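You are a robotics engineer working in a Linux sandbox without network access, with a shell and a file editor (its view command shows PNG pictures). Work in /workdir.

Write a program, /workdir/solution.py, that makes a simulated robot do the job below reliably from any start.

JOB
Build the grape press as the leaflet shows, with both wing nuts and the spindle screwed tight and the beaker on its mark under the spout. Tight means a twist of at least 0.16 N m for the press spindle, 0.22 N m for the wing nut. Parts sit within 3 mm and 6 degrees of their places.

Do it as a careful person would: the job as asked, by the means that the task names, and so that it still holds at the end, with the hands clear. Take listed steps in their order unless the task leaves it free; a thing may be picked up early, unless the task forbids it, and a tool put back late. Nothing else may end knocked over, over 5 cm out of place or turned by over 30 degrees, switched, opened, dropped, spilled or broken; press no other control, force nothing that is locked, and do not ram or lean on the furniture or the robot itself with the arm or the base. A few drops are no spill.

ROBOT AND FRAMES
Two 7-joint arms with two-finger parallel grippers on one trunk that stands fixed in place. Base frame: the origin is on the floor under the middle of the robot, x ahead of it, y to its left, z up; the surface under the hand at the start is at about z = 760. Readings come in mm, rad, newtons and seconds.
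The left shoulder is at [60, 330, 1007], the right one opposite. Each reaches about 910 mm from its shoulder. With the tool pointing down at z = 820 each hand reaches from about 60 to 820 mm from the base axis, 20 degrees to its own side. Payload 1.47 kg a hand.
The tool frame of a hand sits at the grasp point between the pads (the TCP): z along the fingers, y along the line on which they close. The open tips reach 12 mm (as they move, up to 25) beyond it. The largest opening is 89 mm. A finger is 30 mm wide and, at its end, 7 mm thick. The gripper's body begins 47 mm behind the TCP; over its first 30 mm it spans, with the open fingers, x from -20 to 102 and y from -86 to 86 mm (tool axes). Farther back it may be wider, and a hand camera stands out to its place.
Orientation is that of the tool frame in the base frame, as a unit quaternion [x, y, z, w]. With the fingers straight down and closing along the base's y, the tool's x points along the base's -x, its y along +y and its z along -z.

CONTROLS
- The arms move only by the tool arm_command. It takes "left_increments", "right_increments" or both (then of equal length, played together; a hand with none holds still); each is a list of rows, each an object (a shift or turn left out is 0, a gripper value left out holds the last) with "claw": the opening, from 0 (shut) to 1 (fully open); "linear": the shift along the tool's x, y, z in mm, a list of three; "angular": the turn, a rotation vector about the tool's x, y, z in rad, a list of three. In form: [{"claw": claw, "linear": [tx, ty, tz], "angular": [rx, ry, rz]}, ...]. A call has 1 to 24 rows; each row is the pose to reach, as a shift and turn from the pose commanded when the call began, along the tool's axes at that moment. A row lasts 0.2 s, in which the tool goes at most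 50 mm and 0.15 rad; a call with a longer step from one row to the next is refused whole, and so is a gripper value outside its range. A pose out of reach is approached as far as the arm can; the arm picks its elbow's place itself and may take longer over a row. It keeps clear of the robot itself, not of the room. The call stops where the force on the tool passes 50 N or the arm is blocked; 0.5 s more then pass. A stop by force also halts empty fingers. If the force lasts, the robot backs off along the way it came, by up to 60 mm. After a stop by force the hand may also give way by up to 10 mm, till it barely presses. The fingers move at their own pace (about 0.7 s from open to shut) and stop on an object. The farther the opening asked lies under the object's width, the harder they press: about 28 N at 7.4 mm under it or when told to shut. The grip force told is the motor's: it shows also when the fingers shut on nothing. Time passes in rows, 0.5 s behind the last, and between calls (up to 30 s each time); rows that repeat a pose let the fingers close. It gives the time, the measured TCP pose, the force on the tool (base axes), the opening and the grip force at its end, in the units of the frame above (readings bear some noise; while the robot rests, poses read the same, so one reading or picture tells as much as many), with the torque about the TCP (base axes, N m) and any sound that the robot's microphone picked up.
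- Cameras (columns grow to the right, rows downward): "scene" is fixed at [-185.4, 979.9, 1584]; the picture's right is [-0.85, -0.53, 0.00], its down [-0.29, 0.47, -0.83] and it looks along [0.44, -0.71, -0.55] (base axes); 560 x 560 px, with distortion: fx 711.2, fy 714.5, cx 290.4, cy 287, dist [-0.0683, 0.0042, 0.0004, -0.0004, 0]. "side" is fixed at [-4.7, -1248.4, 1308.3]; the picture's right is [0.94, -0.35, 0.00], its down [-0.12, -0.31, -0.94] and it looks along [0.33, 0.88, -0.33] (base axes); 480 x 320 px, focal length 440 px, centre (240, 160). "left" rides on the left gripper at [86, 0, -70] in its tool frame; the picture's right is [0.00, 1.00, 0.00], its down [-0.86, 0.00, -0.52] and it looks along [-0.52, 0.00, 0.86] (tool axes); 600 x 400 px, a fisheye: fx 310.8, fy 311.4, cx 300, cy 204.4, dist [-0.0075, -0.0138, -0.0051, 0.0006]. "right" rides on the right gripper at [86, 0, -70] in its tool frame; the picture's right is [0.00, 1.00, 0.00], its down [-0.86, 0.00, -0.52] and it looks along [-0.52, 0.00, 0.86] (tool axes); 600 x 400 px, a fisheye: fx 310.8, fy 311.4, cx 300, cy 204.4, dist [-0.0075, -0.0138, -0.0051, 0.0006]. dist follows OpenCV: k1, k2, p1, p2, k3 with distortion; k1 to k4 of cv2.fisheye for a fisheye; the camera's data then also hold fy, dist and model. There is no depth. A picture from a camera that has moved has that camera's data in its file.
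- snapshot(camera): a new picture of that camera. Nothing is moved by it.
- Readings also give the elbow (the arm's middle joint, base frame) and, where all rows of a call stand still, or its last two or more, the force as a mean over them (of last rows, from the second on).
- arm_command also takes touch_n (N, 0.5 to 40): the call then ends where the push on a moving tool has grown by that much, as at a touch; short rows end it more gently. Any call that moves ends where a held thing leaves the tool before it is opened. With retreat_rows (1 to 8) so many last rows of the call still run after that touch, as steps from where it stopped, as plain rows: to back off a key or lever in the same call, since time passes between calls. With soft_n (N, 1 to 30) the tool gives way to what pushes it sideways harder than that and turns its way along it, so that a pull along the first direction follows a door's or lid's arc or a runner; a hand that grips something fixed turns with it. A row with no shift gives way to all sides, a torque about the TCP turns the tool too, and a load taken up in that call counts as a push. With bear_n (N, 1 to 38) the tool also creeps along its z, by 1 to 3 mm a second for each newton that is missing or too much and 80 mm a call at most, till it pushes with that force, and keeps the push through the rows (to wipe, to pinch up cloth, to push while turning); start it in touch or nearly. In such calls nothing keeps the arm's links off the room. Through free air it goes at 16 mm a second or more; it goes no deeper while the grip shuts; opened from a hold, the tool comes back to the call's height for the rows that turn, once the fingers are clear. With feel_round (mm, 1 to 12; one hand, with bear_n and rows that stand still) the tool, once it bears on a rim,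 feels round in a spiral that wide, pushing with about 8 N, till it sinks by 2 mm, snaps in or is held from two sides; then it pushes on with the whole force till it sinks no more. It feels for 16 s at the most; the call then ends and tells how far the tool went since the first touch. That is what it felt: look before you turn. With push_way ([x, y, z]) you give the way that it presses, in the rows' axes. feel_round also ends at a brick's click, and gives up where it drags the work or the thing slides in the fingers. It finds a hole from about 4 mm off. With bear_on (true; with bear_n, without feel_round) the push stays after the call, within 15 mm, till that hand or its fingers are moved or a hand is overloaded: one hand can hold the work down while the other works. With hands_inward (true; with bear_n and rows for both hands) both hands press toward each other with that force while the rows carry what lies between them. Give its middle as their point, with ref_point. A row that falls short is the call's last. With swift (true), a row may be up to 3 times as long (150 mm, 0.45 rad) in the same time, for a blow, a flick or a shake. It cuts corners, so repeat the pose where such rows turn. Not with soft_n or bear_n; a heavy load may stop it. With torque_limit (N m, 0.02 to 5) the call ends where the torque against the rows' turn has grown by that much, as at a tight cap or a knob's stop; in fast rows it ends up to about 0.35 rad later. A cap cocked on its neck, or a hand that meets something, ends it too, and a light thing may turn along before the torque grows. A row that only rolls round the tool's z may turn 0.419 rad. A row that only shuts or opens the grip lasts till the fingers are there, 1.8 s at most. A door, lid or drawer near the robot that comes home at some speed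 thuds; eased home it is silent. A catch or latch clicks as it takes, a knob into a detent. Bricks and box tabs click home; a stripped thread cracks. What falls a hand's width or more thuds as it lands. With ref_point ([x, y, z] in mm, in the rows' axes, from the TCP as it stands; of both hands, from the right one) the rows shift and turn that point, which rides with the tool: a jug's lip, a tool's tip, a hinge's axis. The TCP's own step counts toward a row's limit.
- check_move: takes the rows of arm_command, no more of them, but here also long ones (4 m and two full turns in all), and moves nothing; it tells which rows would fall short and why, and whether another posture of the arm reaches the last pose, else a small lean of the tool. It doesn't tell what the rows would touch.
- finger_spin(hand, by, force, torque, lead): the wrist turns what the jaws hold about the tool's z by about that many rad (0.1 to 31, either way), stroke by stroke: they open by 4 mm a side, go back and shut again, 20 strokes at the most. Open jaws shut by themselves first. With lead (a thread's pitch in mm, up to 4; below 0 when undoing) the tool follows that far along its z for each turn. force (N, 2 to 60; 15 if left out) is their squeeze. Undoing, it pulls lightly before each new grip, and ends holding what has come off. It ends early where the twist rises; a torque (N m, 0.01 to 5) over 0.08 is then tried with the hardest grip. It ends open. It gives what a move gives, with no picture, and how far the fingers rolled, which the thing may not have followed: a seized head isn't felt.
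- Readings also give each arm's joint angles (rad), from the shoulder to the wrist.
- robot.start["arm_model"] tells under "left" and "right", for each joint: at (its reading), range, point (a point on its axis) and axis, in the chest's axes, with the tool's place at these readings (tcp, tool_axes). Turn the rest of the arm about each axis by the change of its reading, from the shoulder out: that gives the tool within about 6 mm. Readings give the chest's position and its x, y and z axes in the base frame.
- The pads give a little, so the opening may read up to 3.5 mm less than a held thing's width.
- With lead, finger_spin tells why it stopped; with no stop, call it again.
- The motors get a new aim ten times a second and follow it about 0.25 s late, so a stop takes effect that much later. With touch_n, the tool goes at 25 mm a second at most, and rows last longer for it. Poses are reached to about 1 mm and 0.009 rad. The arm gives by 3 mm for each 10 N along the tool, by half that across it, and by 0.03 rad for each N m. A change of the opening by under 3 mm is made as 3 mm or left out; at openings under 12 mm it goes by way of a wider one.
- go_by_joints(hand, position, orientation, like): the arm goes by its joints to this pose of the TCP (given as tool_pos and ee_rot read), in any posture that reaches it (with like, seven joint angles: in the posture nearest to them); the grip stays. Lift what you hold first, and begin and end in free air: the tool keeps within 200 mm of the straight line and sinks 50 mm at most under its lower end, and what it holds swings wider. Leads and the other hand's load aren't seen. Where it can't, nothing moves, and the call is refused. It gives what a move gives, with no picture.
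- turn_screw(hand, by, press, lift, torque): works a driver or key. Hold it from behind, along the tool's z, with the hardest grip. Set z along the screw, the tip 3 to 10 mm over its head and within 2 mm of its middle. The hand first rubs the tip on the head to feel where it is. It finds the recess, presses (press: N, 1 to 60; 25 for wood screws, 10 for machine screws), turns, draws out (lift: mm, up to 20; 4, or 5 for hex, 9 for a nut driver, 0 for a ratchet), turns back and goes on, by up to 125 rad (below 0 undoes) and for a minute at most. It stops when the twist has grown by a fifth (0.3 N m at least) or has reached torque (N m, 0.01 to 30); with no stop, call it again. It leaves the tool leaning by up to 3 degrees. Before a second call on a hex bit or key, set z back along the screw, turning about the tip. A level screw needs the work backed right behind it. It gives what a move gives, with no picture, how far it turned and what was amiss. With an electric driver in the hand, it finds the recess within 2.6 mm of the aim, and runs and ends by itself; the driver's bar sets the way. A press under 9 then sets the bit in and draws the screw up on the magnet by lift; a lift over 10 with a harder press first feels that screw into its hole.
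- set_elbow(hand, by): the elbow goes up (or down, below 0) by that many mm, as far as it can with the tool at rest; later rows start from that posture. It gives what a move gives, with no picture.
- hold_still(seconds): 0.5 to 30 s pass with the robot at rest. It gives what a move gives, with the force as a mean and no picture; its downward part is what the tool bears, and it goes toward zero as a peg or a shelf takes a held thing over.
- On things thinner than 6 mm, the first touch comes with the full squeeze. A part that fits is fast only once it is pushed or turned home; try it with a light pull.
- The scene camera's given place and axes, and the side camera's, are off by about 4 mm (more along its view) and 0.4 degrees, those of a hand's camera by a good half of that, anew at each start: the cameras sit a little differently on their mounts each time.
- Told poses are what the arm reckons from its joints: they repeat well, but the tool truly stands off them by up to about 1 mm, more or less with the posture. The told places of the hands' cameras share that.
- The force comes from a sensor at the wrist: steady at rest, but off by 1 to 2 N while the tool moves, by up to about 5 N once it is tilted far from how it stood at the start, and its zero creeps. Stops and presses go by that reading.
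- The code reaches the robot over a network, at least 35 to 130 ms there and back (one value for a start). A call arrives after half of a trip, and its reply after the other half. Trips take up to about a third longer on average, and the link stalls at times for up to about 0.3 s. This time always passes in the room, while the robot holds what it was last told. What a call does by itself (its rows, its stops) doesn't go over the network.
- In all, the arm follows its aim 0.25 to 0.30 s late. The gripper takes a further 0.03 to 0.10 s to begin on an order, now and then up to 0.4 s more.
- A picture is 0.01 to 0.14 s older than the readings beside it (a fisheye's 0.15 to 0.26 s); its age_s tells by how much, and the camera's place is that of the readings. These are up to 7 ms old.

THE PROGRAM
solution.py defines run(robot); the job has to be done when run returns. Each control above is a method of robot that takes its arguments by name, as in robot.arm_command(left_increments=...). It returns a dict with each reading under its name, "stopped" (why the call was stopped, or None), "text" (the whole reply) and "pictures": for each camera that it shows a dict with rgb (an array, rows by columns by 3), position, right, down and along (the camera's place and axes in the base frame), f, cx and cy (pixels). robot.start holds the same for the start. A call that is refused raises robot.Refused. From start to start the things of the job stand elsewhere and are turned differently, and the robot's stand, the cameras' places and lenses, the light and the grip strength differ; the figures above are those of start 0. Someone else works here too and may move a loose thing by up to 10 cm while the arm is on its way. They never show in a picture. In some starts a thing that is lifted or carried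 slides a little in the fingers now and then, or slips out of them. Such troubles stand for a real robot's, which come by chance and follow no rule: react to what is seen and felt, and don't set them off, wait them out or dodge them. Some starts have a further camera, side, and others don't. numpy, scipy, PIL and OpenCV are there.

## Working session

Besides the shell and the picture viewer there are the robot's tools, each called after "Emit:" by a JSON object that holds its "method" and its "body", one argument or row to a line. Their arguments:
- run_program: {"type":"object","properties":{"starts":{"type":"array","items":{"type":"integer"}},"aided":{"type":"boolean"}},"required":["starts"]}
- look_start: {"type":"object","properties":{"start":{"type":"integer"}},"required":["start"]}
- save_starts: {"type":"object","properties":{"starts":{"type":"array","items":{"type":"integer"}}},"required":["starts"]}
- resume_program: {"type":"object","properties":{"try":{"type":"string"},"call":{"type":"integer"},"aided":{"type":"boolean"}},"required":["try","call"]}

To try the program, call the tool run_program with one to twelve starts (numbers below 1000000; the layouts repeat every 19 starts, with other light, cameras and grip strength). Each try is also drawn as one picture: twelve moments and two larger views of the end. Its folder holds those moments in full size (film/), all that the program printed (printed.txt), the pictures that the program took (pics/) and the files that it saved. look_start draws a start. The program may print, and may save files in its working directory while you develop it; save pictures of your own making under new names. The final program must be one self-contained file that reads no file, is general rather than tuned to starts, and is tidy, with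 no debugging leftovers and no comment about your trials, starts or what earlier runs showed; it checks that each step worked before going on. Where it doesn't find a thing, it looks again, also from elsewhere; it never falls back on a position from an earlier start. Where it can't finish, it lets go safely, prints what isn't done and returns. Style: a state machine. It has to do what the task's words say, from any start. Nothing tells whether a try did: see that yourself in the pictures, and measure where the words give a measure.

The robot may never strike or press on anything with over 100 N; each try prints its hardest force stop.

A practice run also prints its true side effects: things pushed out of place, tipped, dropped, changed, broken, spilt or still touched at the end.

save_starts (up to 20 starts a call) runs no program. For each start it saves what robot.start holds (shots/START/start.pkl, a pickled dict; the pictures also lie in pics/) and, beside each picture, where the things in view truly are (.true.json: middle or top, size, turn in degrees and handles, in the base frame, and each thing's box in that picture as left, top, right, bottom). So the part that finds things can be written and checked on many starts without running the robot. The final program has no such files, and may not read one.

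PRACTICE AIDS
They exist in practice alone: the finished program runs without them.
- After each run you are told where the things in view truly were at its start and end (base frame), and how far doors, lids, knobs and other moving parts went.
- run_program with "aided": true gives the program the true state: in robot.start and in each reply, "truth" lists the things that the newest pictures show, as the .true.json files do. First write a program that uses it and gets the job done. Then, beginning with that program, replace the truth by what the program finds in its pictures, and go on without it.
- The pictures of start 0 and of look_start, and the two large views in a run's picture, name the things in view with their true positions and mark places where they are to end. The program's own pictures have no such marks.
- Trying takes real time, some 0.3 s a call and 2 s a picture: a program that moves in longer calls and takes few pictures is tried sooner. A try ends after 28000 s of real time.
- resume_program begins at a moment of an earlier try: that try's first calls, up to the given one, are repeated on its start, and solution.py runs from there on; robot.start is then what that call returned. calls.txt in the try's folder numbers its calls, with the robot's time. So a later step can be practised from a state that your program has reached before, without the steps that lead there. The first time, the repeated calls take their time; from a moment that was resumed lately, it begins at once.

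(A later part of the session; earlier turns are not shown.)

```bash
cd /workdir && ls -la . src dev && cat mk.sh && cat src/a_geom.py src/b_see.py
```

```text
.:
total 84
drwxr-xr-x  8 agent agent  4096 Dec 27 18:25 .
drwxr-xr-x 22 root  root   4096 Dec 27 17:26 ..
drwxr-xr-x  2 agent agent  4096 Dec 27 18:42 dev
-rwxr-xr-x  1 agent agent   120 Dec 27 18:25 mk.sh
drwxr-xr-x  2 agent agent  4096 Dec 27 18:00 pics
drwxr-xr-x 30 agent agent  4096 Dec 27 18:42 runs
drwxr-xr-x 21 agent agent  4096 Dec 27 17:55 shots
-rw-r--r--  1 agent agent 44553 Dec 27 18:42 solution.py
drwxr-xr-x  2 agent agent  4096 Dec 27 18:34 src
drwxr-xr-x  3 agent agent  4096 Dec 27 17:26 start0
-rw-r--r--  1 agent agent   926 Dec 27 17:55 tool_list.py

dev:
total 96
drwxr-xr-x 2 agent agent 4096 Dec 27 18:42 .
drwxr-xr-x 8 agent agent 4096 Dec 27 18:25 ..
-rw-r--r-- 1 agent agent 2495 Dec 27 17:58 cam.py
-rw-r--r-- 1 agent agent  951 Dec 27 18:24 dbg.py
-rw-r--r-- 1 agent agent  969 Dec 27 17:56 e1.py
-rw-r--r-- 1 agent agent 1890 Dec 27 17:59 e2.py
-rw-r--r-- 1 agent agent 1107 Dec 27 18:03 e3.py
-rw-r--r-- 1 agent agent 1856 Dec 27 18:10 e4.py
-rw-r--r-- 1 agent agent 1245 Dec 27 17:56 lib0.py
-rw-r--r-- 1 agent agent 2105 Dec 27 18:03 lib1.py
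-rw-r--r-- 1 agent agent 1702 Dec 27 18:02 m1.py
-rw-r--r-- 1 agent agent  759 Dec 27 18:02 m2.py
-rw-r--r-- 1 agent agent 1339 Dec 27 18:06 m3.py
-rw-r--r-- 1 agent agent 1771 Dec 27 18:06 m4.py
-rw-r--r-- 1 agent agent 4272 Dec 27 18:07 m5.py
-rw-r--r-- 1 agent agent 3917 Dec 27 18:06 meas.py
-rw-r--r-- 1 agent agent  741 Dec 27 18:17 mont.py
-rw-r--r-- 1 agent agent 4543 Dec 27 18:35 t.py
-rw-r--r-- 1 agent agent 2829 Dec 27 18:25 x1.py
-rw-r--r-- 1 agent agent 2108 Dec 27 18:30 x2.py
-rw-r--r-- 1 agent agent 3767 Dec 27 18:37 x3.py
-rw-r--r-- 1 agent agent 1310 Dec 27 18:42 x4.py

src:
total 64
drwxr-xr-x 2 agent agent  4096 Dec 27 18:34 .
drwxr-xr-x 8 agent agent  4096 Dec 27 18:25 ..
-rw-r--r-- 1 agent agent  9218 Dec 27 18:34 a_geom.py
-rw-r--r-- 1 agent agent 12816 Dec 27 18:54 b_see.py
-rw-r--r-- 1 agent agent  7340 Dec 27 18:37 c_kit.py
-rw-r--r-- 1 agent agent  1679 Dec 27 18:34 c_spot.py
-rw-r--r-- 1 agent agent  7083 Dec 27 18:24 d_reach.py
-rw-r--r-- 1 agent agent  4124 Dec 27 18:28 e_arm.py
#!/bin/bash
cd /workdir; cat src/*.py "$@" > solution.py; python3 -c "import ast;ast.parse(open('solution.py').read())"
"""Builds the grape press: staves, hoop, ring, plunger, yoke, wing nuts, spindle, beaker.

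Lengths are in mm, angles in rad, poses are 4 x 4 matrices in the robot's base frame.
"""
import functools
import itertools
import math

import cv2
import numpy as np
from scipy import sparse
from scipy.spatial import ConvexHull
from scipy.spatial.transform import Rotation

EX, EY, EZ = np.eye(3)
TABLE = 760.0
BOARD = 770.0


# ---------------------------------------------------------------- poses

def unit(v):
    v = np.asarray(v, float)
    return v / (np.linalg.norm(v, axis=-1, keepdims=True) + 1e-12)


def rot(vector):
    return cv2.Rodrigues(np.asarray(vector, float))[0]


def rotvec(matrix):
    return Rotation.from_matrix(matrix[:3, :3]).as_rotvec()


def pose(position=(0, 0, 0), matrix=None):
    out = np.eye(4)
    out[:3, 3] = position
    if matrix is not None:
        out[:3, :3] = matrix
    return out


def flat(x, y, z, yaw=0.0):
    return pose((x, y, z), rot(EZ * yaw))


def turn(vector):
    return pose(matrix=rot(vector))


def inv(T):
    return pose(-T[:3, :3].T @ T[:3, 3], T[:3, :3].T)


def apply(T, points):
    return np.asarray(points, float) @ T[:3, :3].T + T[:3, 3]


def shifted(T, by):
    return pose(T[:3, 3] + by, T[:3, :3])


def nudged(T, twist, about):
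    """T, shifted by twist[:3] and turned by twist[3:] about a point."""
    return pose(about + twist[:3]) @ turn(twist[3:]) @ pose(-about) @ T


def yaw_of(T):
    return math.atan2(T[1, 0], T[0, 0])


def tilt_of(T):
    return math.acos(np.clip(T[2, 2], -1, 1))


def wrap(angle, period=2 * math.pi):
    return (angle + period / 2) % period - period / 2


def apart(A, B):
    """Distance and angle between two poses."""
    return np.linalg.norm(A[:3, 3] - B[:3, 3]), np.linalg.norm(rotvec(inv(A) @ B))


def frame(position, z, x):
    """The pose with this z axis whose x axis is nearest to x."""
    z = unit(z)
    y = unit(np.cross(z, x))
    return pose(position, np.column_stack([np.cross(y, z), y, z]))


def between(A, B, share):
    return pose(A[:3, 3] + share * (B[:3, 3] - A[:3, 3]), A[:3, :3] @ rot(share * rotvec(inv(A) @ B)))


def grid(*axes):
    return np.stack(np.meshgrid(*axes, indexing='ij'), -1).reshape(-1, len(axes)).astype(float)


def span(half, step):
    return np.arange(-int(half / step), int(half / step) + 1) * step


def circle(radius, z=0.0, n=24, phase=0.0):
    a = phase + np.arange(n) * 2 * math.pi / n
    return np.column_stack([radius * np.cos(a), radius * np.sin(a), np.full(n, float(z))])


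# ---------------------------------------------------------------- shapes

class Solid:
    """A convex body: its corners and its faces as half spaces."""

    def __init__(self, corners, planes=None):
        self.corners = np.asarray(corners, float)
        if planes is None:
            planes = ConvexHull(self.corners).equations
            planes = planes[np.unique(planes.round(4), axis=0, return_index=True)[1]]
        self.planes = planes
        self.centre = (self.corners.min(0) + self.corners.max(0)) / 2
        self.radius = np.linalg.norm(self.corners - self.centre, axis=1).max()

    def at(self, T):
        normals = self.planes[:, :3] @ T[:3, :3].T
        return Solid(apply(T, self.corners), np.column_stack([normals, self.planes[:, 3] - normals @ T[:3, 3]]))

    def distance(self, points):
        return (points @ self.planes[:, :3].T + self.planes[:, 3]).max(-1)

    def hides(self, points, eye, grow=-0.4):
        """Which points lie behind this body as seen from the eye."""
        way = points - eye
        t = np.clip(way @ (self.centre - eye) / (way * way).sum(1), 0, 1)
        near = np.linalg.norm(eye + way * t[:, None] - self.centre, axis=1) < self.radius + max(grow, 0)
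        if near.any():
            start = self.planes[:, :3] @ eye + self.planes[:, 3] - grow
            slope = way[near] @ self.planes[:, :3].T
            t = -start / np.where(np.abs(slope) < 1e-9, 1e-9, slope)
            enter = np.where(slope < -1e-9, t, 0).max(1)
            leave = np.where(slope > -1e-9, t, 1).min(1)
            near[near] = np.maximum(enter, 0) < np.minimum(leave, 1)
        return near


def block(x0, x1, y0, y1, z0, z1):
    return Solid(list(itertools.product((x0, x1), (y0, y1), (z0, z1))))


def drum(radius, z0, z1, top=None, n=16):
    return Solid(np.vstack([circle(radius, z0, n), circle(top or radius, z1, n)]))


class Shape:
    """What a thing looks like (points on its edges) and the room it takes (convex solids).

    An edge row holds: point, direction, the normals of the two faces that meet there, and
    whether the faces blend, so that the edge shows only as an outline.
    """

    def __init__(self, step=3.0):
        self.step = step
        self.edges = np.zeros((0, 13))
        self.solids = []

    def add(self, points, ways, n1, n2, smooth=False):
        points = np.atleast_2d(points)
        columns = [np.broadcast_to(unit(v), points.shape) for v in (ways, n1, n2)]
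        rows = np.hstack([points, *columns, np.full((len(points), 1), float(smooth))])
        self.edges = np.vstack([self.edges, rows])
        return self

    def line(self, a, b, n1=EZ, n2=EZ, smooth=False):
        a, b = np.array(a, float), np.array(b, float)
        n = max(2, round(np.linalg.norm(b - a) / self.step))
        return self.add(a + np.outer((np.arange(n) + 0.5) / n, b - a), b - a, n1, n2, smooth)

    def outline(self, corners):
        for a, b in zip(corners, np.roll(corners, -1, 0)):
            self.line(a, b)
        return self

    def rim(self, radius, z, up=1, out=1, at=(0, 0, 0)):
        """A circular edge between a level face (up: 1 or -1) and a wall (out: 1, -1, or 0 for none)."""
        radial = circle(1, 0, max(16, 4 * round(1.6 * radius / self.step)))
        wall = radial * out if out else EZ * up
        return self.add(radial * radius + EZ * z + at, np.cross(EZ, radial), EZ * up, wall)

    def wall(self, radius, z0, z1, top=None, at=(0, 0, 0), n=48):
        top = top or radius
        lean = EZ * (radius - top) / (z1 - z0)
        sides = [circle(1, 0, n, s * math.pi / n) + lean for s in (-1, 1)]
        low, high = circle(radius, z0, n) + at, circle(top, z1, n) + at
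        count = max(2, round((z1 - z0) / self.step))
        for share in (np.arange(count) + 0.5) / count:
            self.add(low + share * (high - low), high - low, *sides, smooth=True)
        return self

    def cylinder(self, radius, z0, z1, at=(0, 0, 0), ends=(True, True)):
        self.wall(radius, z0, z1, at=at)
        for z, up, wanted in zip((z0, z1), (-1, 1), ends):
            if wanted:
                self.rim(radius, z, up, at=at)
        return self.fill(drum(radius, z0, z1).at(pose(at)))

    def prism(self, corners, z0, z1, T=np.eye(4), foot=True):
        """A convex polygon (anticlockwise), drawn out along z and placed at T."""
        low, high = [np.column_stack([corners, np.full(len(corners), z)]) for z in (z0, z1)]
        normals = unit(np.cross(np.roll(low, -1, 0) - low, EZ))
        part = Shape(self.step)
        for i, normal in enumerate(normals):
            j = (i + 1) % len(low)
            part.line(high[i], high[j], EZ, normal).line(low[j], high[j], normal, normals[j])
            if foot:
                part.line(low[i], low[j], -EZ, normal)
        return self.join(part.fill(Solid(np.vstack([low, high]))), T)

    def box(self, x0, x1, y0, y1, z0, z1, foot=True):
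        return self.prism([(x0, y0), (x1, y0), (x1, y1), (x0, y1)], z0, z1, foot=foot)

    def stack(self, *levels):
        """A convex body through rectangles, each given as half length, half width and height."""
        rings = [np.array([(-x, -y, z), (x, -y, z), (x, y, z), (-x, y, z)]) for x, y, z in levels]
        sides = [unit(np.cross(np.roll(a, -1, 0) - a, b - a)) for a, b in zip(rings, rings[1:])]
        faces = [[-EZ] * 4, *sides, [EZ] * 4]
        for i in range(4):
            for k in range(len(rings)):
                self.line(rings[k][i], rings[k][(i + 1) % 4], faces[k][i], faces[k + 1][i])
            for k, side in enumerate(sides):
                self.line(rings[k][i], rings[k + 1][i], side[i], side[i - 1])
        return self.fill(Solid(np.vstack(rings)))

    def fill(self, *solids):
        self.solids += solids
        return self

    def join(self, other, T=np.eye(4)):
        rows = other.edges.copy()
        rows[:, :3] = apply(T, rows[:, :3])
        for i in (3, 6, 9):
            rows[:, i:i + 3] = rows[:, i:i + 3] @ T[:3, :3].T
        self.edges = np.vstack([self.edges, rows])
        return self.fill(*self.bodies(T, other))

    def bodies(self, T, other=None):
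        return [s.at(T) for s in (other or self).solids]

    def facing(self, eyes):
        """For each eye (in the shape's own frame), which edge rows are turned towards it."""
        a, b = [eyes @ n.T - (n * self.edges[:, :3]).sum(1) for n in (self.edges[:, 6:9], self.edges[:, 9:12])]
        return np.where(self.edges[:, 12] > 0, a * b < 0, np.maximum(a, b) > 4)

    def seen_from(self, eye):
        rows = self.edges[self.facing(eye)]
        for solid in self.solids:
            rows = rows[~solid.hides(rows[:, :3], eye)]
        return rows


# ---------------------------------------------------------------- seeing

MOUNT = frame((86, 0, -70), (-0.517, 0, 0.856), EY)


def finger_tip(gap):
    """How far the fingers reach beyond the TCP at an opening."""
    return math.sqrt(60 ** 2 - (gap / 2 - 8.5) ** 2) - 35.7


def finger_bodies(gap):
    """The fingers and the palm, as far as they block the hand camera's view."""
    tip, bodies = finger_tip(gap), [block(-30, 30, -55, 55, -150, -47)]
    for s in (-1, 1):
        side = [(0, 1), (7.5, 1), (14, -28), (14, -46), (0, -46)]
        bodies.append(Solid([(x, s * (gap / 2 + y), tip + z) for x in (-16, 16) for y, z in side]))
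        bodies.append(block(-30, 19, s * (gap / 2 - 2), s * 90, -80, tip - 42))
    return bodies


class Camera:
    """A hand's camera. Its mount is put right by looking at the press from several sides."""

    def __init__(self):
        self.mount = MOUNT.copy()


class View:
    """One fisheye picture, with the pose of the tool that carried the camera."""

    def __init__(self, picture, camera, tool, gap):
        self.camera, self.tool = camera, tool
        self.rgb = np.asarray(picture['rgb'])
        self.size = np.array(self.rgb.shape[1::-1])
        self.focal = np.array([picture['f'], picture.get('fy', picture['f'])])
        self.centre = np.array([picture['cx'], picture['cy']])
        self.dist = np.asarray(picture['dist'], float)
        gain = 150 / np.percentile(self.rgb[60:-100, 100:-100].max(2), 80)
        self.tone = cv2.GaussianBlur(np.sqrt(self.rgb.astype(np.float32) * np.float32(gain) + 8), (0, 0), 0.6)
        self.fingers = [s.at(tool) for s in finger_bodies(gap)]
        self.maps = {}

    @property
    def pose(self):
        return self.tool @ self.camera.mount

    def project(self, points, at=None):
        at = self.pose if at is None else at
        c = (points - at[:3, 3]) @ at[:3, :3]
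        r = np.hypot(c[..., 0], c[..., 1]) + 1e-9
        t = np.arctan2(r, c[..., 2])
        scale = t * np.polyval([*self.dist[3::-1], 1], np.minimum(t * t, 2)) / r
        return c[..., :2] * scale[..., None] * self.focal + self.centre

    def rays(self, uv, at=None):
        at = self.pose if at is None else at
        xy = (uv - self.centre) / self.focal
        t = bent = np.linalg.norm(xy, axis=-1, keepdims=True) + 1e-9
        for _ in range(6):
            t = bent / np.polyval([*self.dist[3::-1], 1], t * t)
        return np.concatenate([xy * np.sin(t) / bent, np.cos(t)], -1) @ at[:3, :3].T

    def within(self, uv):
        return ((uv > 4) & (uv < self.size - 5)).all(-1) & (np.linalg.norm(uv - self.centre, axis=-1) < 305)

    def shows(self, points, blockers=()):
        """Which points (n x 3) are in the picture and hidden neither by the fingers nor by the blockers."""
        eye, clear = self.pose[:3, 3], self.within(self.project(points))
        for solid in (*self.fingers, *blockers):
            if clear.any():
                clear[clear] = ~solid.hides(points[clear], eye)
        return clear

    def read(self, image, uv):
        index = np.clip(np.rint(uv).astype(int), 0, self.size - 1)
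        return image[index[..., 1], index[..., 0]]

    def cached(self, key, make):
        if key not in self.maps:
            self.maps[key] = make()
        return self.maps[key]

    def thin_edges(self):
        """The picture's edges, one pixel wide, as complex numbers: twice the angle of their normal."""
        gx, gy = [cv2.Sobel(self.tone, cv2.CV_32F, *d, scale=1 / 8) for d in ((1, 0), (0, 1))]
        twice = cv2.GaussianBlur(np.dstack([(gx * gx - gy * gy).sum(2), 2 * (gx * gy).sum(2)]), (0, 0), 0.7)
        twice = twice[..., 0] + 1j * twice[..., 1]
        strength, angle = np.sqrt(np.abs(twice)).astype(np.float32), np.angle(twice) / 2
        v, u = np.indices(strength.shape, np.float32)
        ridge = np.ones(strength.shape, bool)
        for s in (-1, 1):
            ridge &= strength >= cv2.remap(strength, (u + s * np.cos(angle)).astype(np.float32),
                                           (v + s * np.sin(angle)).astype(np.float32), cv2.INTER_LINEAR)
        floor = 0.04 + 1.2 * np.median(strength)
        return np.clip((strength - floor) / 0.3, 0, 1) * ridge * np.exp(2j * angle)

    def field(self, blur):
        """The edges, spread out so that a shape still scores when it is a few pixels off."""
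        def make():
            edges = self.cached('edges', self.thin_edges)
            spread = cv2.GaussianBlur(np.dstack([edges.real, edges.imag]).astype(np.float32), (0, 0), blur)
            spread *= 2.5 * blur
            return (spread / np.maximum(1, np.linalg.norm(spread, axis=2, keepdims=True))).reshape(-1, 2).T.copy()
        return self.cached(('field', blur), make)

    def corners(self):
        """How much edges of differing directions crowd round each pixel, from 0 to 1."""
        def make():
            edges = self.cached('edges', self.thin_edges)
            parts = cv2.GaussianBlur(np.dstack([edges.real, edges.imag, np.abs(edges)]).astype(np.float32), (0, 0), 6)
            return np.clip((parts[..., 2] - np.hypot(parts[..., 0], parts[..., 1])) / 0.12, 0, 1)
        return self.cached('corners', make)

    def tint(self, name):
        """Where the picture has a colour, from 0 to 1."""
        def make():
            hue, pure, light = cv2.split(cv2.cvtColor((self.tone ** 2 - 8) / 150, cv2.COLOR_RGB2HSV))
            green = (hue > 75) & (hue < 185) & (pure > 0.14)
            mask = {'red': ((hue < 19) | (hue > 335)) & (pure > 0.35),
                    'warm': (hue > 19) & (hue < 58) & (pure > 0.2),
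                    'black': (light < 0.52) & (pure < 0.62) & ~green,
                    'grey': (light > 0.35) & (pure < 0.42) & ~green,
                    'blue': (hue > 185) & (hue < 300) & (pure > 0.12)}[name]
            return cv2.GaussianBlur(mask.astype(np.float32), (0, 0), 1.0)
        return self.cached(name, make)

    def nearest_edges(self, uv, along, reach):
        """Looks across each expected edge; gives the offset of the edge found and how clear it is."""
        across = along[:, ::-1] * (-1, 1)
        steps = np.arange(-reach - 1.5, reach + 1.6, 0.5)
        lines = uv[:, None] + across[:, None] * steps[:, None]
        strips = [cv2.remap(self.tone, (lines + k * along[:, None]).astype(np.float32), None, cv2.INTER_LINEAR)
                  for k in (-1, 0, 1)]
        profile = sum(strips) / 3
        slope = np.linalg.norm(profile[:, 3:] - profile[:, :-3], axis=2)
        lengthwise = np.linalg.norm(strips[2] - strips[0], axis=2) * 0.75
        steps = (steps[3:] + steps[:-3]) / 2
        peak = (slope[:, 1:-1] >= slope[:, 2:]) & (slope[:, 1:-1] > slope[:, :-2])
        peak &= lengthwise[:, 2:-3] + lengthwise[:, 3:-2] < 1.4 * slope[:, 1:-1]
        merit = peak * np.minimum(slope[:, 1:-1], 2.5) * np.exp(-(steps[1:-1] / reach) ** 2)
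        i, row = merit.argmax(1) + 1, np.arange(len(uv))
        before, top, after = slope[row, i - 1], slope[row, i], slope[row, i + 1]
        offset = steps[i] + np.clip(0.25 * (before - after) / np.minimum(before - 2 * top + after, -1e-6), -0.25, 0.25)
        return offset, np.clip((top - 0.2) / 0.7, 0, 1) * (merit.max(1) > 0)


class Fit:
    """Draws a shape onto its edges in some pictures.

    give: how far (mm, rad) the pose is expected to be off, along and about the given axes.
    """

    def __init__(self, shape, T, views, give=(10, 10, 10, 0.4, 0.4, 0.4), axes=np.eye(3), blockers=(), camera=None):
        self.shape, self.T, self.views, self.blockers, self.camera = shape, T, views, blockers, camera
        self.axes = np.kron(np.eye(2), axes)
        self.stiffness = 1 / np.array([*give, 3, 3, 3, 0.01, 0.01, 0.01, *(0.3, 0.3, 0.3, 1e-3, 1e-3, 1e-3) * len(views)])
        self.moved = np.zeros(len(self.stiffness))
        self.middle = shape.edges[:, :3].mean(0)
        self.match = self.evidence = 0.0
        self.seen = [None] * len(views)

    def eye(self, k):
        view = self.views[k]
        return nudged(view.pose, self.moved[12 + 6 * k:18 + 6 * k], view.pose[:3, 3])

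    def measure(self, k, reach, anew):
        """The visible edge points of one view: place, plane normal per pixel, offset, clearness, length."""
        view, eye = self.views[k], self.eye(k)
        if anew:
            rows = self.shape.seen_from(apply(inv(self.T), eye[:3, 3]))
            self.seen[k] = rows[view.shows(apply(self.T, rows[:, :3]), self.blockers)]
        points, ways = apply(self.T, self.seen[k][:, :3]), self.seen[k][:, 3:6] @ self.T[:3, :3].T
        if not len(points):
            return points, points, *np.zeros((3, 0))
        uv = view.project(points, eye)
        along = view.project(points + ways, eye) - uv
        offset, clear = view.nearest_edges(uv, unit(along), reach)
        normal = np.cross(unit(points - eye[:3, 3]), ways)
        length = np.linalg.norm(normal, axis=1)
        normal = unit(normal)
        gain = ((view.project(points + normal, eye) - uv) * unit(along)[:, ::-1] * (-1, 1)).sum(1)
        return points, normal * gain[:, None], offset, clear, length

    def step(self, reach, anew):
        middle, blocks, offsets, weights = apply(self.T, self.middle), [], [], []
        for k, view in enumerate(self.views):
            points, normal, offset, clear, length = self.measure(k, reach, anew)
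            rows = np.zeros((len(points), len(self.moved)))
            rows[:, :6] = np.hstack([normal, np.cross(points - middle, normal)]) @ self.axes
            own = -np.hstack([normal, np.cross(points - view.pose[:3, 3], normal)])
            rows[:, 12 + 6 * k:18 + 6 * k] = own
            if view.camera is self.camera:
                rows[:, 6:12] = own @ np.kron(np.eye(2), view.tool[:3, :3])
            blocks.append(rows), offsets.append(offset), weights.append(clear * length)
        rows, offset, weight = np.vstack(blocks), np.concatenate(offsets), np.concatenate(weights)
        change, scale = np.zeros(len(self.moved)), 0.15 + reach / 5
        for widen in (2, 1, 1):
            trust = weight / (1 + ((rows @ change - offset) / (scale * widen)) ** 2) / (0.6 + reach / 4) ** 2
            change = np.linalg.solve(rows.T @ (rows * trust[:, None]) + np.diag(self.stiffness ** 2),
                                     rows.T @ (offset * trust) - self.stiffness ** 2 * self.moved)
        self.moved += change
        self.T = nudged(self.T, self.axes @ change[:6], middle)
        if self.camera:
            self.camera.mount = nudged(self.camera.mount, change[6:12], self.camera.mount[:3, 3])

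    def run(self, *reaches):
        """Gives itself, with match (the share of the edges that were found) and evidence (their length)."""
        for i, reach in enumerate(reaches):
            self.step(reach, i % 2 == 0)
        found = total = 0.0
        for k in range(len(self.views)):
            _, _, offset, clear, length = self.measure(k, 1.5, True)
            found += (length * np.minimum(1, 2 * clear) * np.exp(-(offset / 1.1) ** 4)).sum()
            total += length.sum()
        self.match = found / (total + 4)
        self.evidence = (found - 0.4 * total) * self.shape.step
        return self


def sweep(shape, views, centre, rotations, shifts, blur):
    """Scores a shape, its middle near a centre, for every rotation (rows) and shift (columns)."""
    middle = shape.edges[:, :3].mean(0)
    scores = np.zeros((len(rotations), len(shifts)), np.float32)
    for view in views:
        which, row = np.nonzero(shape.facing((view.pose[:3, 3] - centre) @ rotations + middle))
        points = centre + np.einsum('nij,nj->ni', rotations[which], shape.edges[row, :3] - middle)
        uv = view.project(points)
        keep = view.within(uv)
        if not keep.any():
            continue
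        which, row, points, uv = which[keep], row[keep], points[keep], uv[keep]
        _, first, column = np.unique(np.rint(uv) @ (1, view.size[0]), return_index=True, return_inverse=True)
        slope = view.project(points[first, None] + np.eye(3)) - uv[first, None]
        ways = np.einsum('nij,nj->ni', rotations[which], shape.edges[row, 3:6])
        along = np.einsum('ni,ni->n', ways, (slope @ (1, 1j) / np.linalg.norm(slope, axis=(1, 2))[:, None])[column])
        twice = -along ** 2 / (np.abs(along) + 1e-9)
        u, v = [np.clip(np.rint(uv[first, i, None] + slope[..., i] @ shifts.T), 0, view.size[i] - 1) for i in (0, 1)]
        index = (u + v * view.size[0]).astype(np.int32)
        for field, values in zip(view.field(blur), (twice.real, twice.imag)):
            weights = sparse.csr_matrix((values.astype(np.float32), (which, column)), (len(rotations), len(first)))
            scores += weights @ field[index]
        scores -= 0.2 * np.bincount(which, np.abs(along), len(rotations))[:, None]
    return scores
```

```bash
cd /workdir && cat src/c_kit.py src/c_spot.py
```

```text
# ---------------------------------------------------------------- the kit

PLATE = 834.0
SHOULDER = 932.0
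ROD_TOP = 964.0
SLOT_RADIUS = 56.1
RAILS = (-125.4, -70.4)
BLOCK = np.array([100.0, -55.0, 810.0])


def slot_frame(k):
    return turn(EZ * k * math.pi / 5) @ pose((SLOT_RADIUS, 0, 0))


def press_shape(step, whole=True):
    """The press base, about the middle of its pan, with x pointing away from the spout."""
    s = Shape(step)
    for k in range(10):
        s.join(Shape(step).outline(np.array([(-4.7, -14.4, PLATE), (4.7, -14.4, PLATE),
                                             (4.7, 14.4, PLATE), (-4.7, 14.4, PLATE)])), slot_frame(k))
    s.rim(70, PLATE).rim(86, 828.5).fill(drum(70, 815, PLATE, n=24), drum(86, 810, 828, n=32), drum(55, BOARD, 810))
    s.box(-150, 90, -118, 118, TABLE, BOARD, foot=False).fill(block(-107, -80, -10, 10, 814, 823))
    for y in (-1, 1):
        s.line((-107, 10 * y, 823), (-88, 10 * y, 823))
        if whole:
            s.cylinder(7, BOARD, SHOULDER, (0, 100 * y, 0), (False, True))
            s.cylinder(4, SHOULDER, ROD_TOP, (0, 100 * y, 0), (False, True))
    if whole:
        s.rim(25, BOARD, 1, 0, (-118, 0, 0)).rim(26.5, BOARD, 1, 0, (-118, 0, 0))
    return s


def stave_shape(step):
    return Shape(step).stack((2.7, 12.2, 0), (4.5, 14, 3), (4.5, 14, 73), (2.7, 12.2, 76))


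def band(shape, inner, outer, z0, z1):
    """Fills a ring's wall with short straight pieces."""
    for k in range(16):
        ends = [(r * math.cos(a), r * math.sin(a), z) for r in (inner / math.cos(0.2), outer)
                for a in (-math.pi / 16, math.pi / 16) for z in (z0, z1)]
        shape.fill(Solid(ends).at(turn(EZ * k * math.pi / 8)))
    return shape


def hoop_shape(step):
    s = Shape(step).rim(67, 16).rim(63.5, 16, 1, -1).rim(67, 0, -1).rim(63.5, 0, -1, -1)
    return band(s.box(66, 88, -3.8, 3.8, 0, 16).box(-88, -66, -3.8, 3.8, 0, 16), 63, 67, 0, 16)


def ring_shape(step):
    s = Shape(step).rim(67, 19).rim(54, 19, 1, -1).rim(67, 0, -1).rim(63.5, 0, -1, -1)
    s.box(66, 88, -3.5, 3.5, 0, 14).box(-88, -66, -3.5, 3.5, 0, 14)
    return band(band(s, 63, 67, 0, 16), 53.5, 67, 16, 19)


def plunger_shape(step):
    return Shape(step).cylinder(49, 0, 12).cylinder(12, 12, 76, ends=(False, True))


def yoke_shape(step):
    s = Shape(step).box(-15, 15, -114, 114, 0, 18)
    for y, radius in ((-100, 4.5), (0, 6.4), (100, 4.5)):
        s.rim(radius, 18, 1, 0, (0, y, 0)).rim(radius, 0, -1, 0, (0, y, 0))
    return s


def nut_shape(step):
    s = Shape(step).wall(8.8, 0, 13.2, 8, n=24).rim(8.8, 0, -1).rim(8, 13.2).rim(3.8, 13.2, 1, 0).rim(5.5, 0, -1, 0)
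    for side in (0, math.pi):
        s.prism([(7.6, 2.1), (18, 8.1), (20, 20.1), (11.9, 22.2), (6.2, 10.9)], -2, 2,
                turn(EZ * side) @ turn(EX * math.pi / 2))
    return s.fill(drum(8.8, 0, 13.2, 8))


def spindle_shape(step):
    """The spindle, about the underside of its six-lobed knob."""
    s = Shape(step).wall(2, -56, -52, 4.4).cylinder(4.4, -52, -31, ends=(False, False))
    s.cylinder(5.2, -31, -18, ends=(False, False)).cylinder(10.7, -18, 0, ends=(True, False))
    n = 6 * round(26 / step)
    edge = circle(1, 0, n) * (23.8 + 1.7 * np.cos(12 * math.pi * np.arange(n) / n))[:, None]
    way = np.roll(edge, -1, 0) - np.roll(edge, 1, 0)
    normal = unit(np.cross(way, EZ))
    s.add(edge, way, -EZ, normal).add(edge + 12 * EZ, way, EZ, normal)
    lobes = np.linalg.norm(edge, axis=1) > 24
    for z in np.arange(step / 2, 12, step):
        s.add((edge + z * EZ)[lobes], EZ, *[(normal + np.roll(normal, k, 0))[lobes] for k in (1, -1)], smooth=True)
    return s.fill(Solid(np.vstack([circle(25.5, z, 6) for z in (0, 12)])))


def tray_shape(step):
    return Shape(step).box(-155, 155, -135, 135, TABLE, BOARD, foot=False)


def rack_shape(step):
    """The tray with the rails for the staves and the block for the spindle."""
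    s = tray_shape(step).box(80, 120, -75, -35, BOARD, BLOCK[2], foot=False).rim(6.4, 0, 1, 0, BLOCK)
    for x in RAILS:
        s.box(x - 11, x - 5, -125, 125, BOARD, 785, foot=False).box(x + 5, x + 11, -125, 125, BOARD, 785, foot=False)
    return s


def mat_shape(step):
    """The tray with the mat for the small parts."""
    return tray_shape(step).box(-140, 140, -126, -76, BOARD, 772, foot=False)


def leaflet_shape(step):
    face = np.array([(0, -210, TABLE), (0, 210, TABLE), (151, 210, 1022), (151, -210, 1022)])
    return Shape(step).outline(face).fill(Solid([*face, (280, -210, TABLE), (280, 210, TABLE)]))


def beaker_shape(step):
    return Shape(step).wall(24, 0, 36).rim(24, 0, -1).rim(24, 36).rim(22, 36, 1, -1).fill(drum(24, 0, 36))


def lying(axes, spins, period):
    """Rotations that point a part's z along each axis, spun about it in so many steps of a period."""
    out = []
    for axis in axes:
        base = frame((0, 0, 0), axis, np.cross(EZ, axis) if abs(axis[2]) < 0.999 else EX)[:3, :3]
        out += [base @ rot(EZ * period * k / spins) for k in range(spins)]
    return np.array(out)


def directions(step, low=-90, high=90):
    """Directions about step degrees apart, between two elevations."""
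    out = []
    for up in np.radians(np.arange(high, low - 1, -step)):
        out += list(circle(math.cos(up), math.sin(up), max(1, round(360 * math.cos(up) / step))))
    return out


class Kind:
    """A sort of part: its shape, how to spot it and the ways it may lie."""

    def __init__(self, name, build, step, tint, probes, usual, unusual, busy=False, sure=0.55):
        self.name, self.shape, self.rough = name, build(step), build(2 * step)
        self.tint, self.probes, self.busy, self.sure = tint, probes, busy, sure
        self.usual, self.unusual = usual, unusual
        self.middle = self.rough.edges[:, :3].mean(0)
        self.corners = np.vstack([s.corners for s in self.shape.solids])
        self.radius = np.linalg.norm(self.corners - self.middle, axis=1).max()


UPRIGHT = [EZ]
PRESS = Kind('press base', press_shape, 4, 'red', circle(35, 0, 8),
             np.array([rot(EZ * a) for a in span(0.5, 0.06)]), lying(UPRIGHT, 90, 2 * math.pi))
STAVE = Kind('stave', stave_shape, 2, 'warm', circle(6, 0, 4),
             lying(directions(9, 0, 0)[:20], 2, math.pi), lying(directions(11, 0), 8, math.pi), busy=True)
HOOP = Kind('lower hoop', hoop_shape, 3, 'black', circle(65.5, 6, 20),
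            lying(UPRIGHT, 30, math.pi), lying(directions(9, 45), 20, math.pi))
RING = Kind('top ring', ring_shape, 3, 'grey', circle(60, 8, 20),
            lying(UPRIGHT, 30, math.pi), lying(directions(9, 45), 20, math.pi))
PLUNGER = Kind('plunger', plunger_shape, 3, 'grey', circle(6, 58, 4),
               lying(UPRIGHT, 1, math.pi), lying(directions(9, 0), 1, math.pi))
YOKE = Kind('yoke', yoke_shape, 3, 'red', circle(10, 8, 6),
            lying(UPRIGHT, 60, math.pi), lying(directions(15, 0), 36, math.pi))
NUT = Kind('wing nut', nut_shape, 1.5, 'warm', circle(5, 0, 4),
           lying(directions(15), 12, math.pi), None, busy=True, sure=0.5)
SPINDLE = Kind('spindle', spindle_shape, 1.5, 'black', circle(12, 6, 8),
               lying(directions(9, 0, 54), 2, math.pi / 3), lying(directions(10), 2, math.pi / 3), sure=0.45)
BEAKER = Kind('beaker', beaker_shape, 2, 'blue', circle(24, 8, 12),
              lying(directions(9, 45), 1, math.pi), lying(directions(10), 1, math.pi))


def hints(kind, views, places, count):
    """The places whose colour and clutter speak most for a part of this kind."""
    total, seen = np.zeros(len(places)), np.zeros(len(places))
    for view in views:
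        image = view.tint(kind.tint) * view.corners() if kind.busy else view.tint(kind.tint)
        shown = view.shows(places)
        total += shown * np.sqrt(view.read(image, view.project(places[:, None] + kind.probes)).mean(1))
        seen += shown
    merit, best = total / (seen + 0.5), []
    while len(best) < count and merit.max() > 0.15:
        best.append(places[merit.argmax()])
        merit[np.linalg.norm(places - best[-1], axis=1) < 24] = 0
    return best


def spot(kind, views, centre, rotations, blockers=(), half=15, rise=9, tries=5):
    """Fits of a part near a place, the best first."""
    views = [v for v in views if v.shows(centre[None])[0]]
    if not views:
        return []
    pixel = min(np.linalg.norm(v.pose[:3, 3] - centre) / v.focal[0] for v in views)
    shifts = grid(span(half, 3), span(half, 3), span(rise, 4.5))
    scores = sweep(kind.rough, views, centre, rotations, shifts, float(np.clip(round(1.8 / pixel), 2, 3)))
    merit, fits = scores.max(1), []
    for _ in range(min(tries, len(rotations))):
        k = merit.argmax()
        T = pose(centre + shifts[scores[k].argmax()] - rotations[k] @ kind.middle, rotations[k])
        fits.append(Fit(kind.shape, T, views, blockers=blockers).run(5, 4, 3, 2))
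        merit[np.einsum('nij,ij->n', rotations, rotations[k]) > 1 + 2 * math.cos(0.45)] = -np.inf
        if merit.max() < 0.5 * scores.max():
            break
    return sorted(fits, key=lambda fit: -fit.evidence)
```

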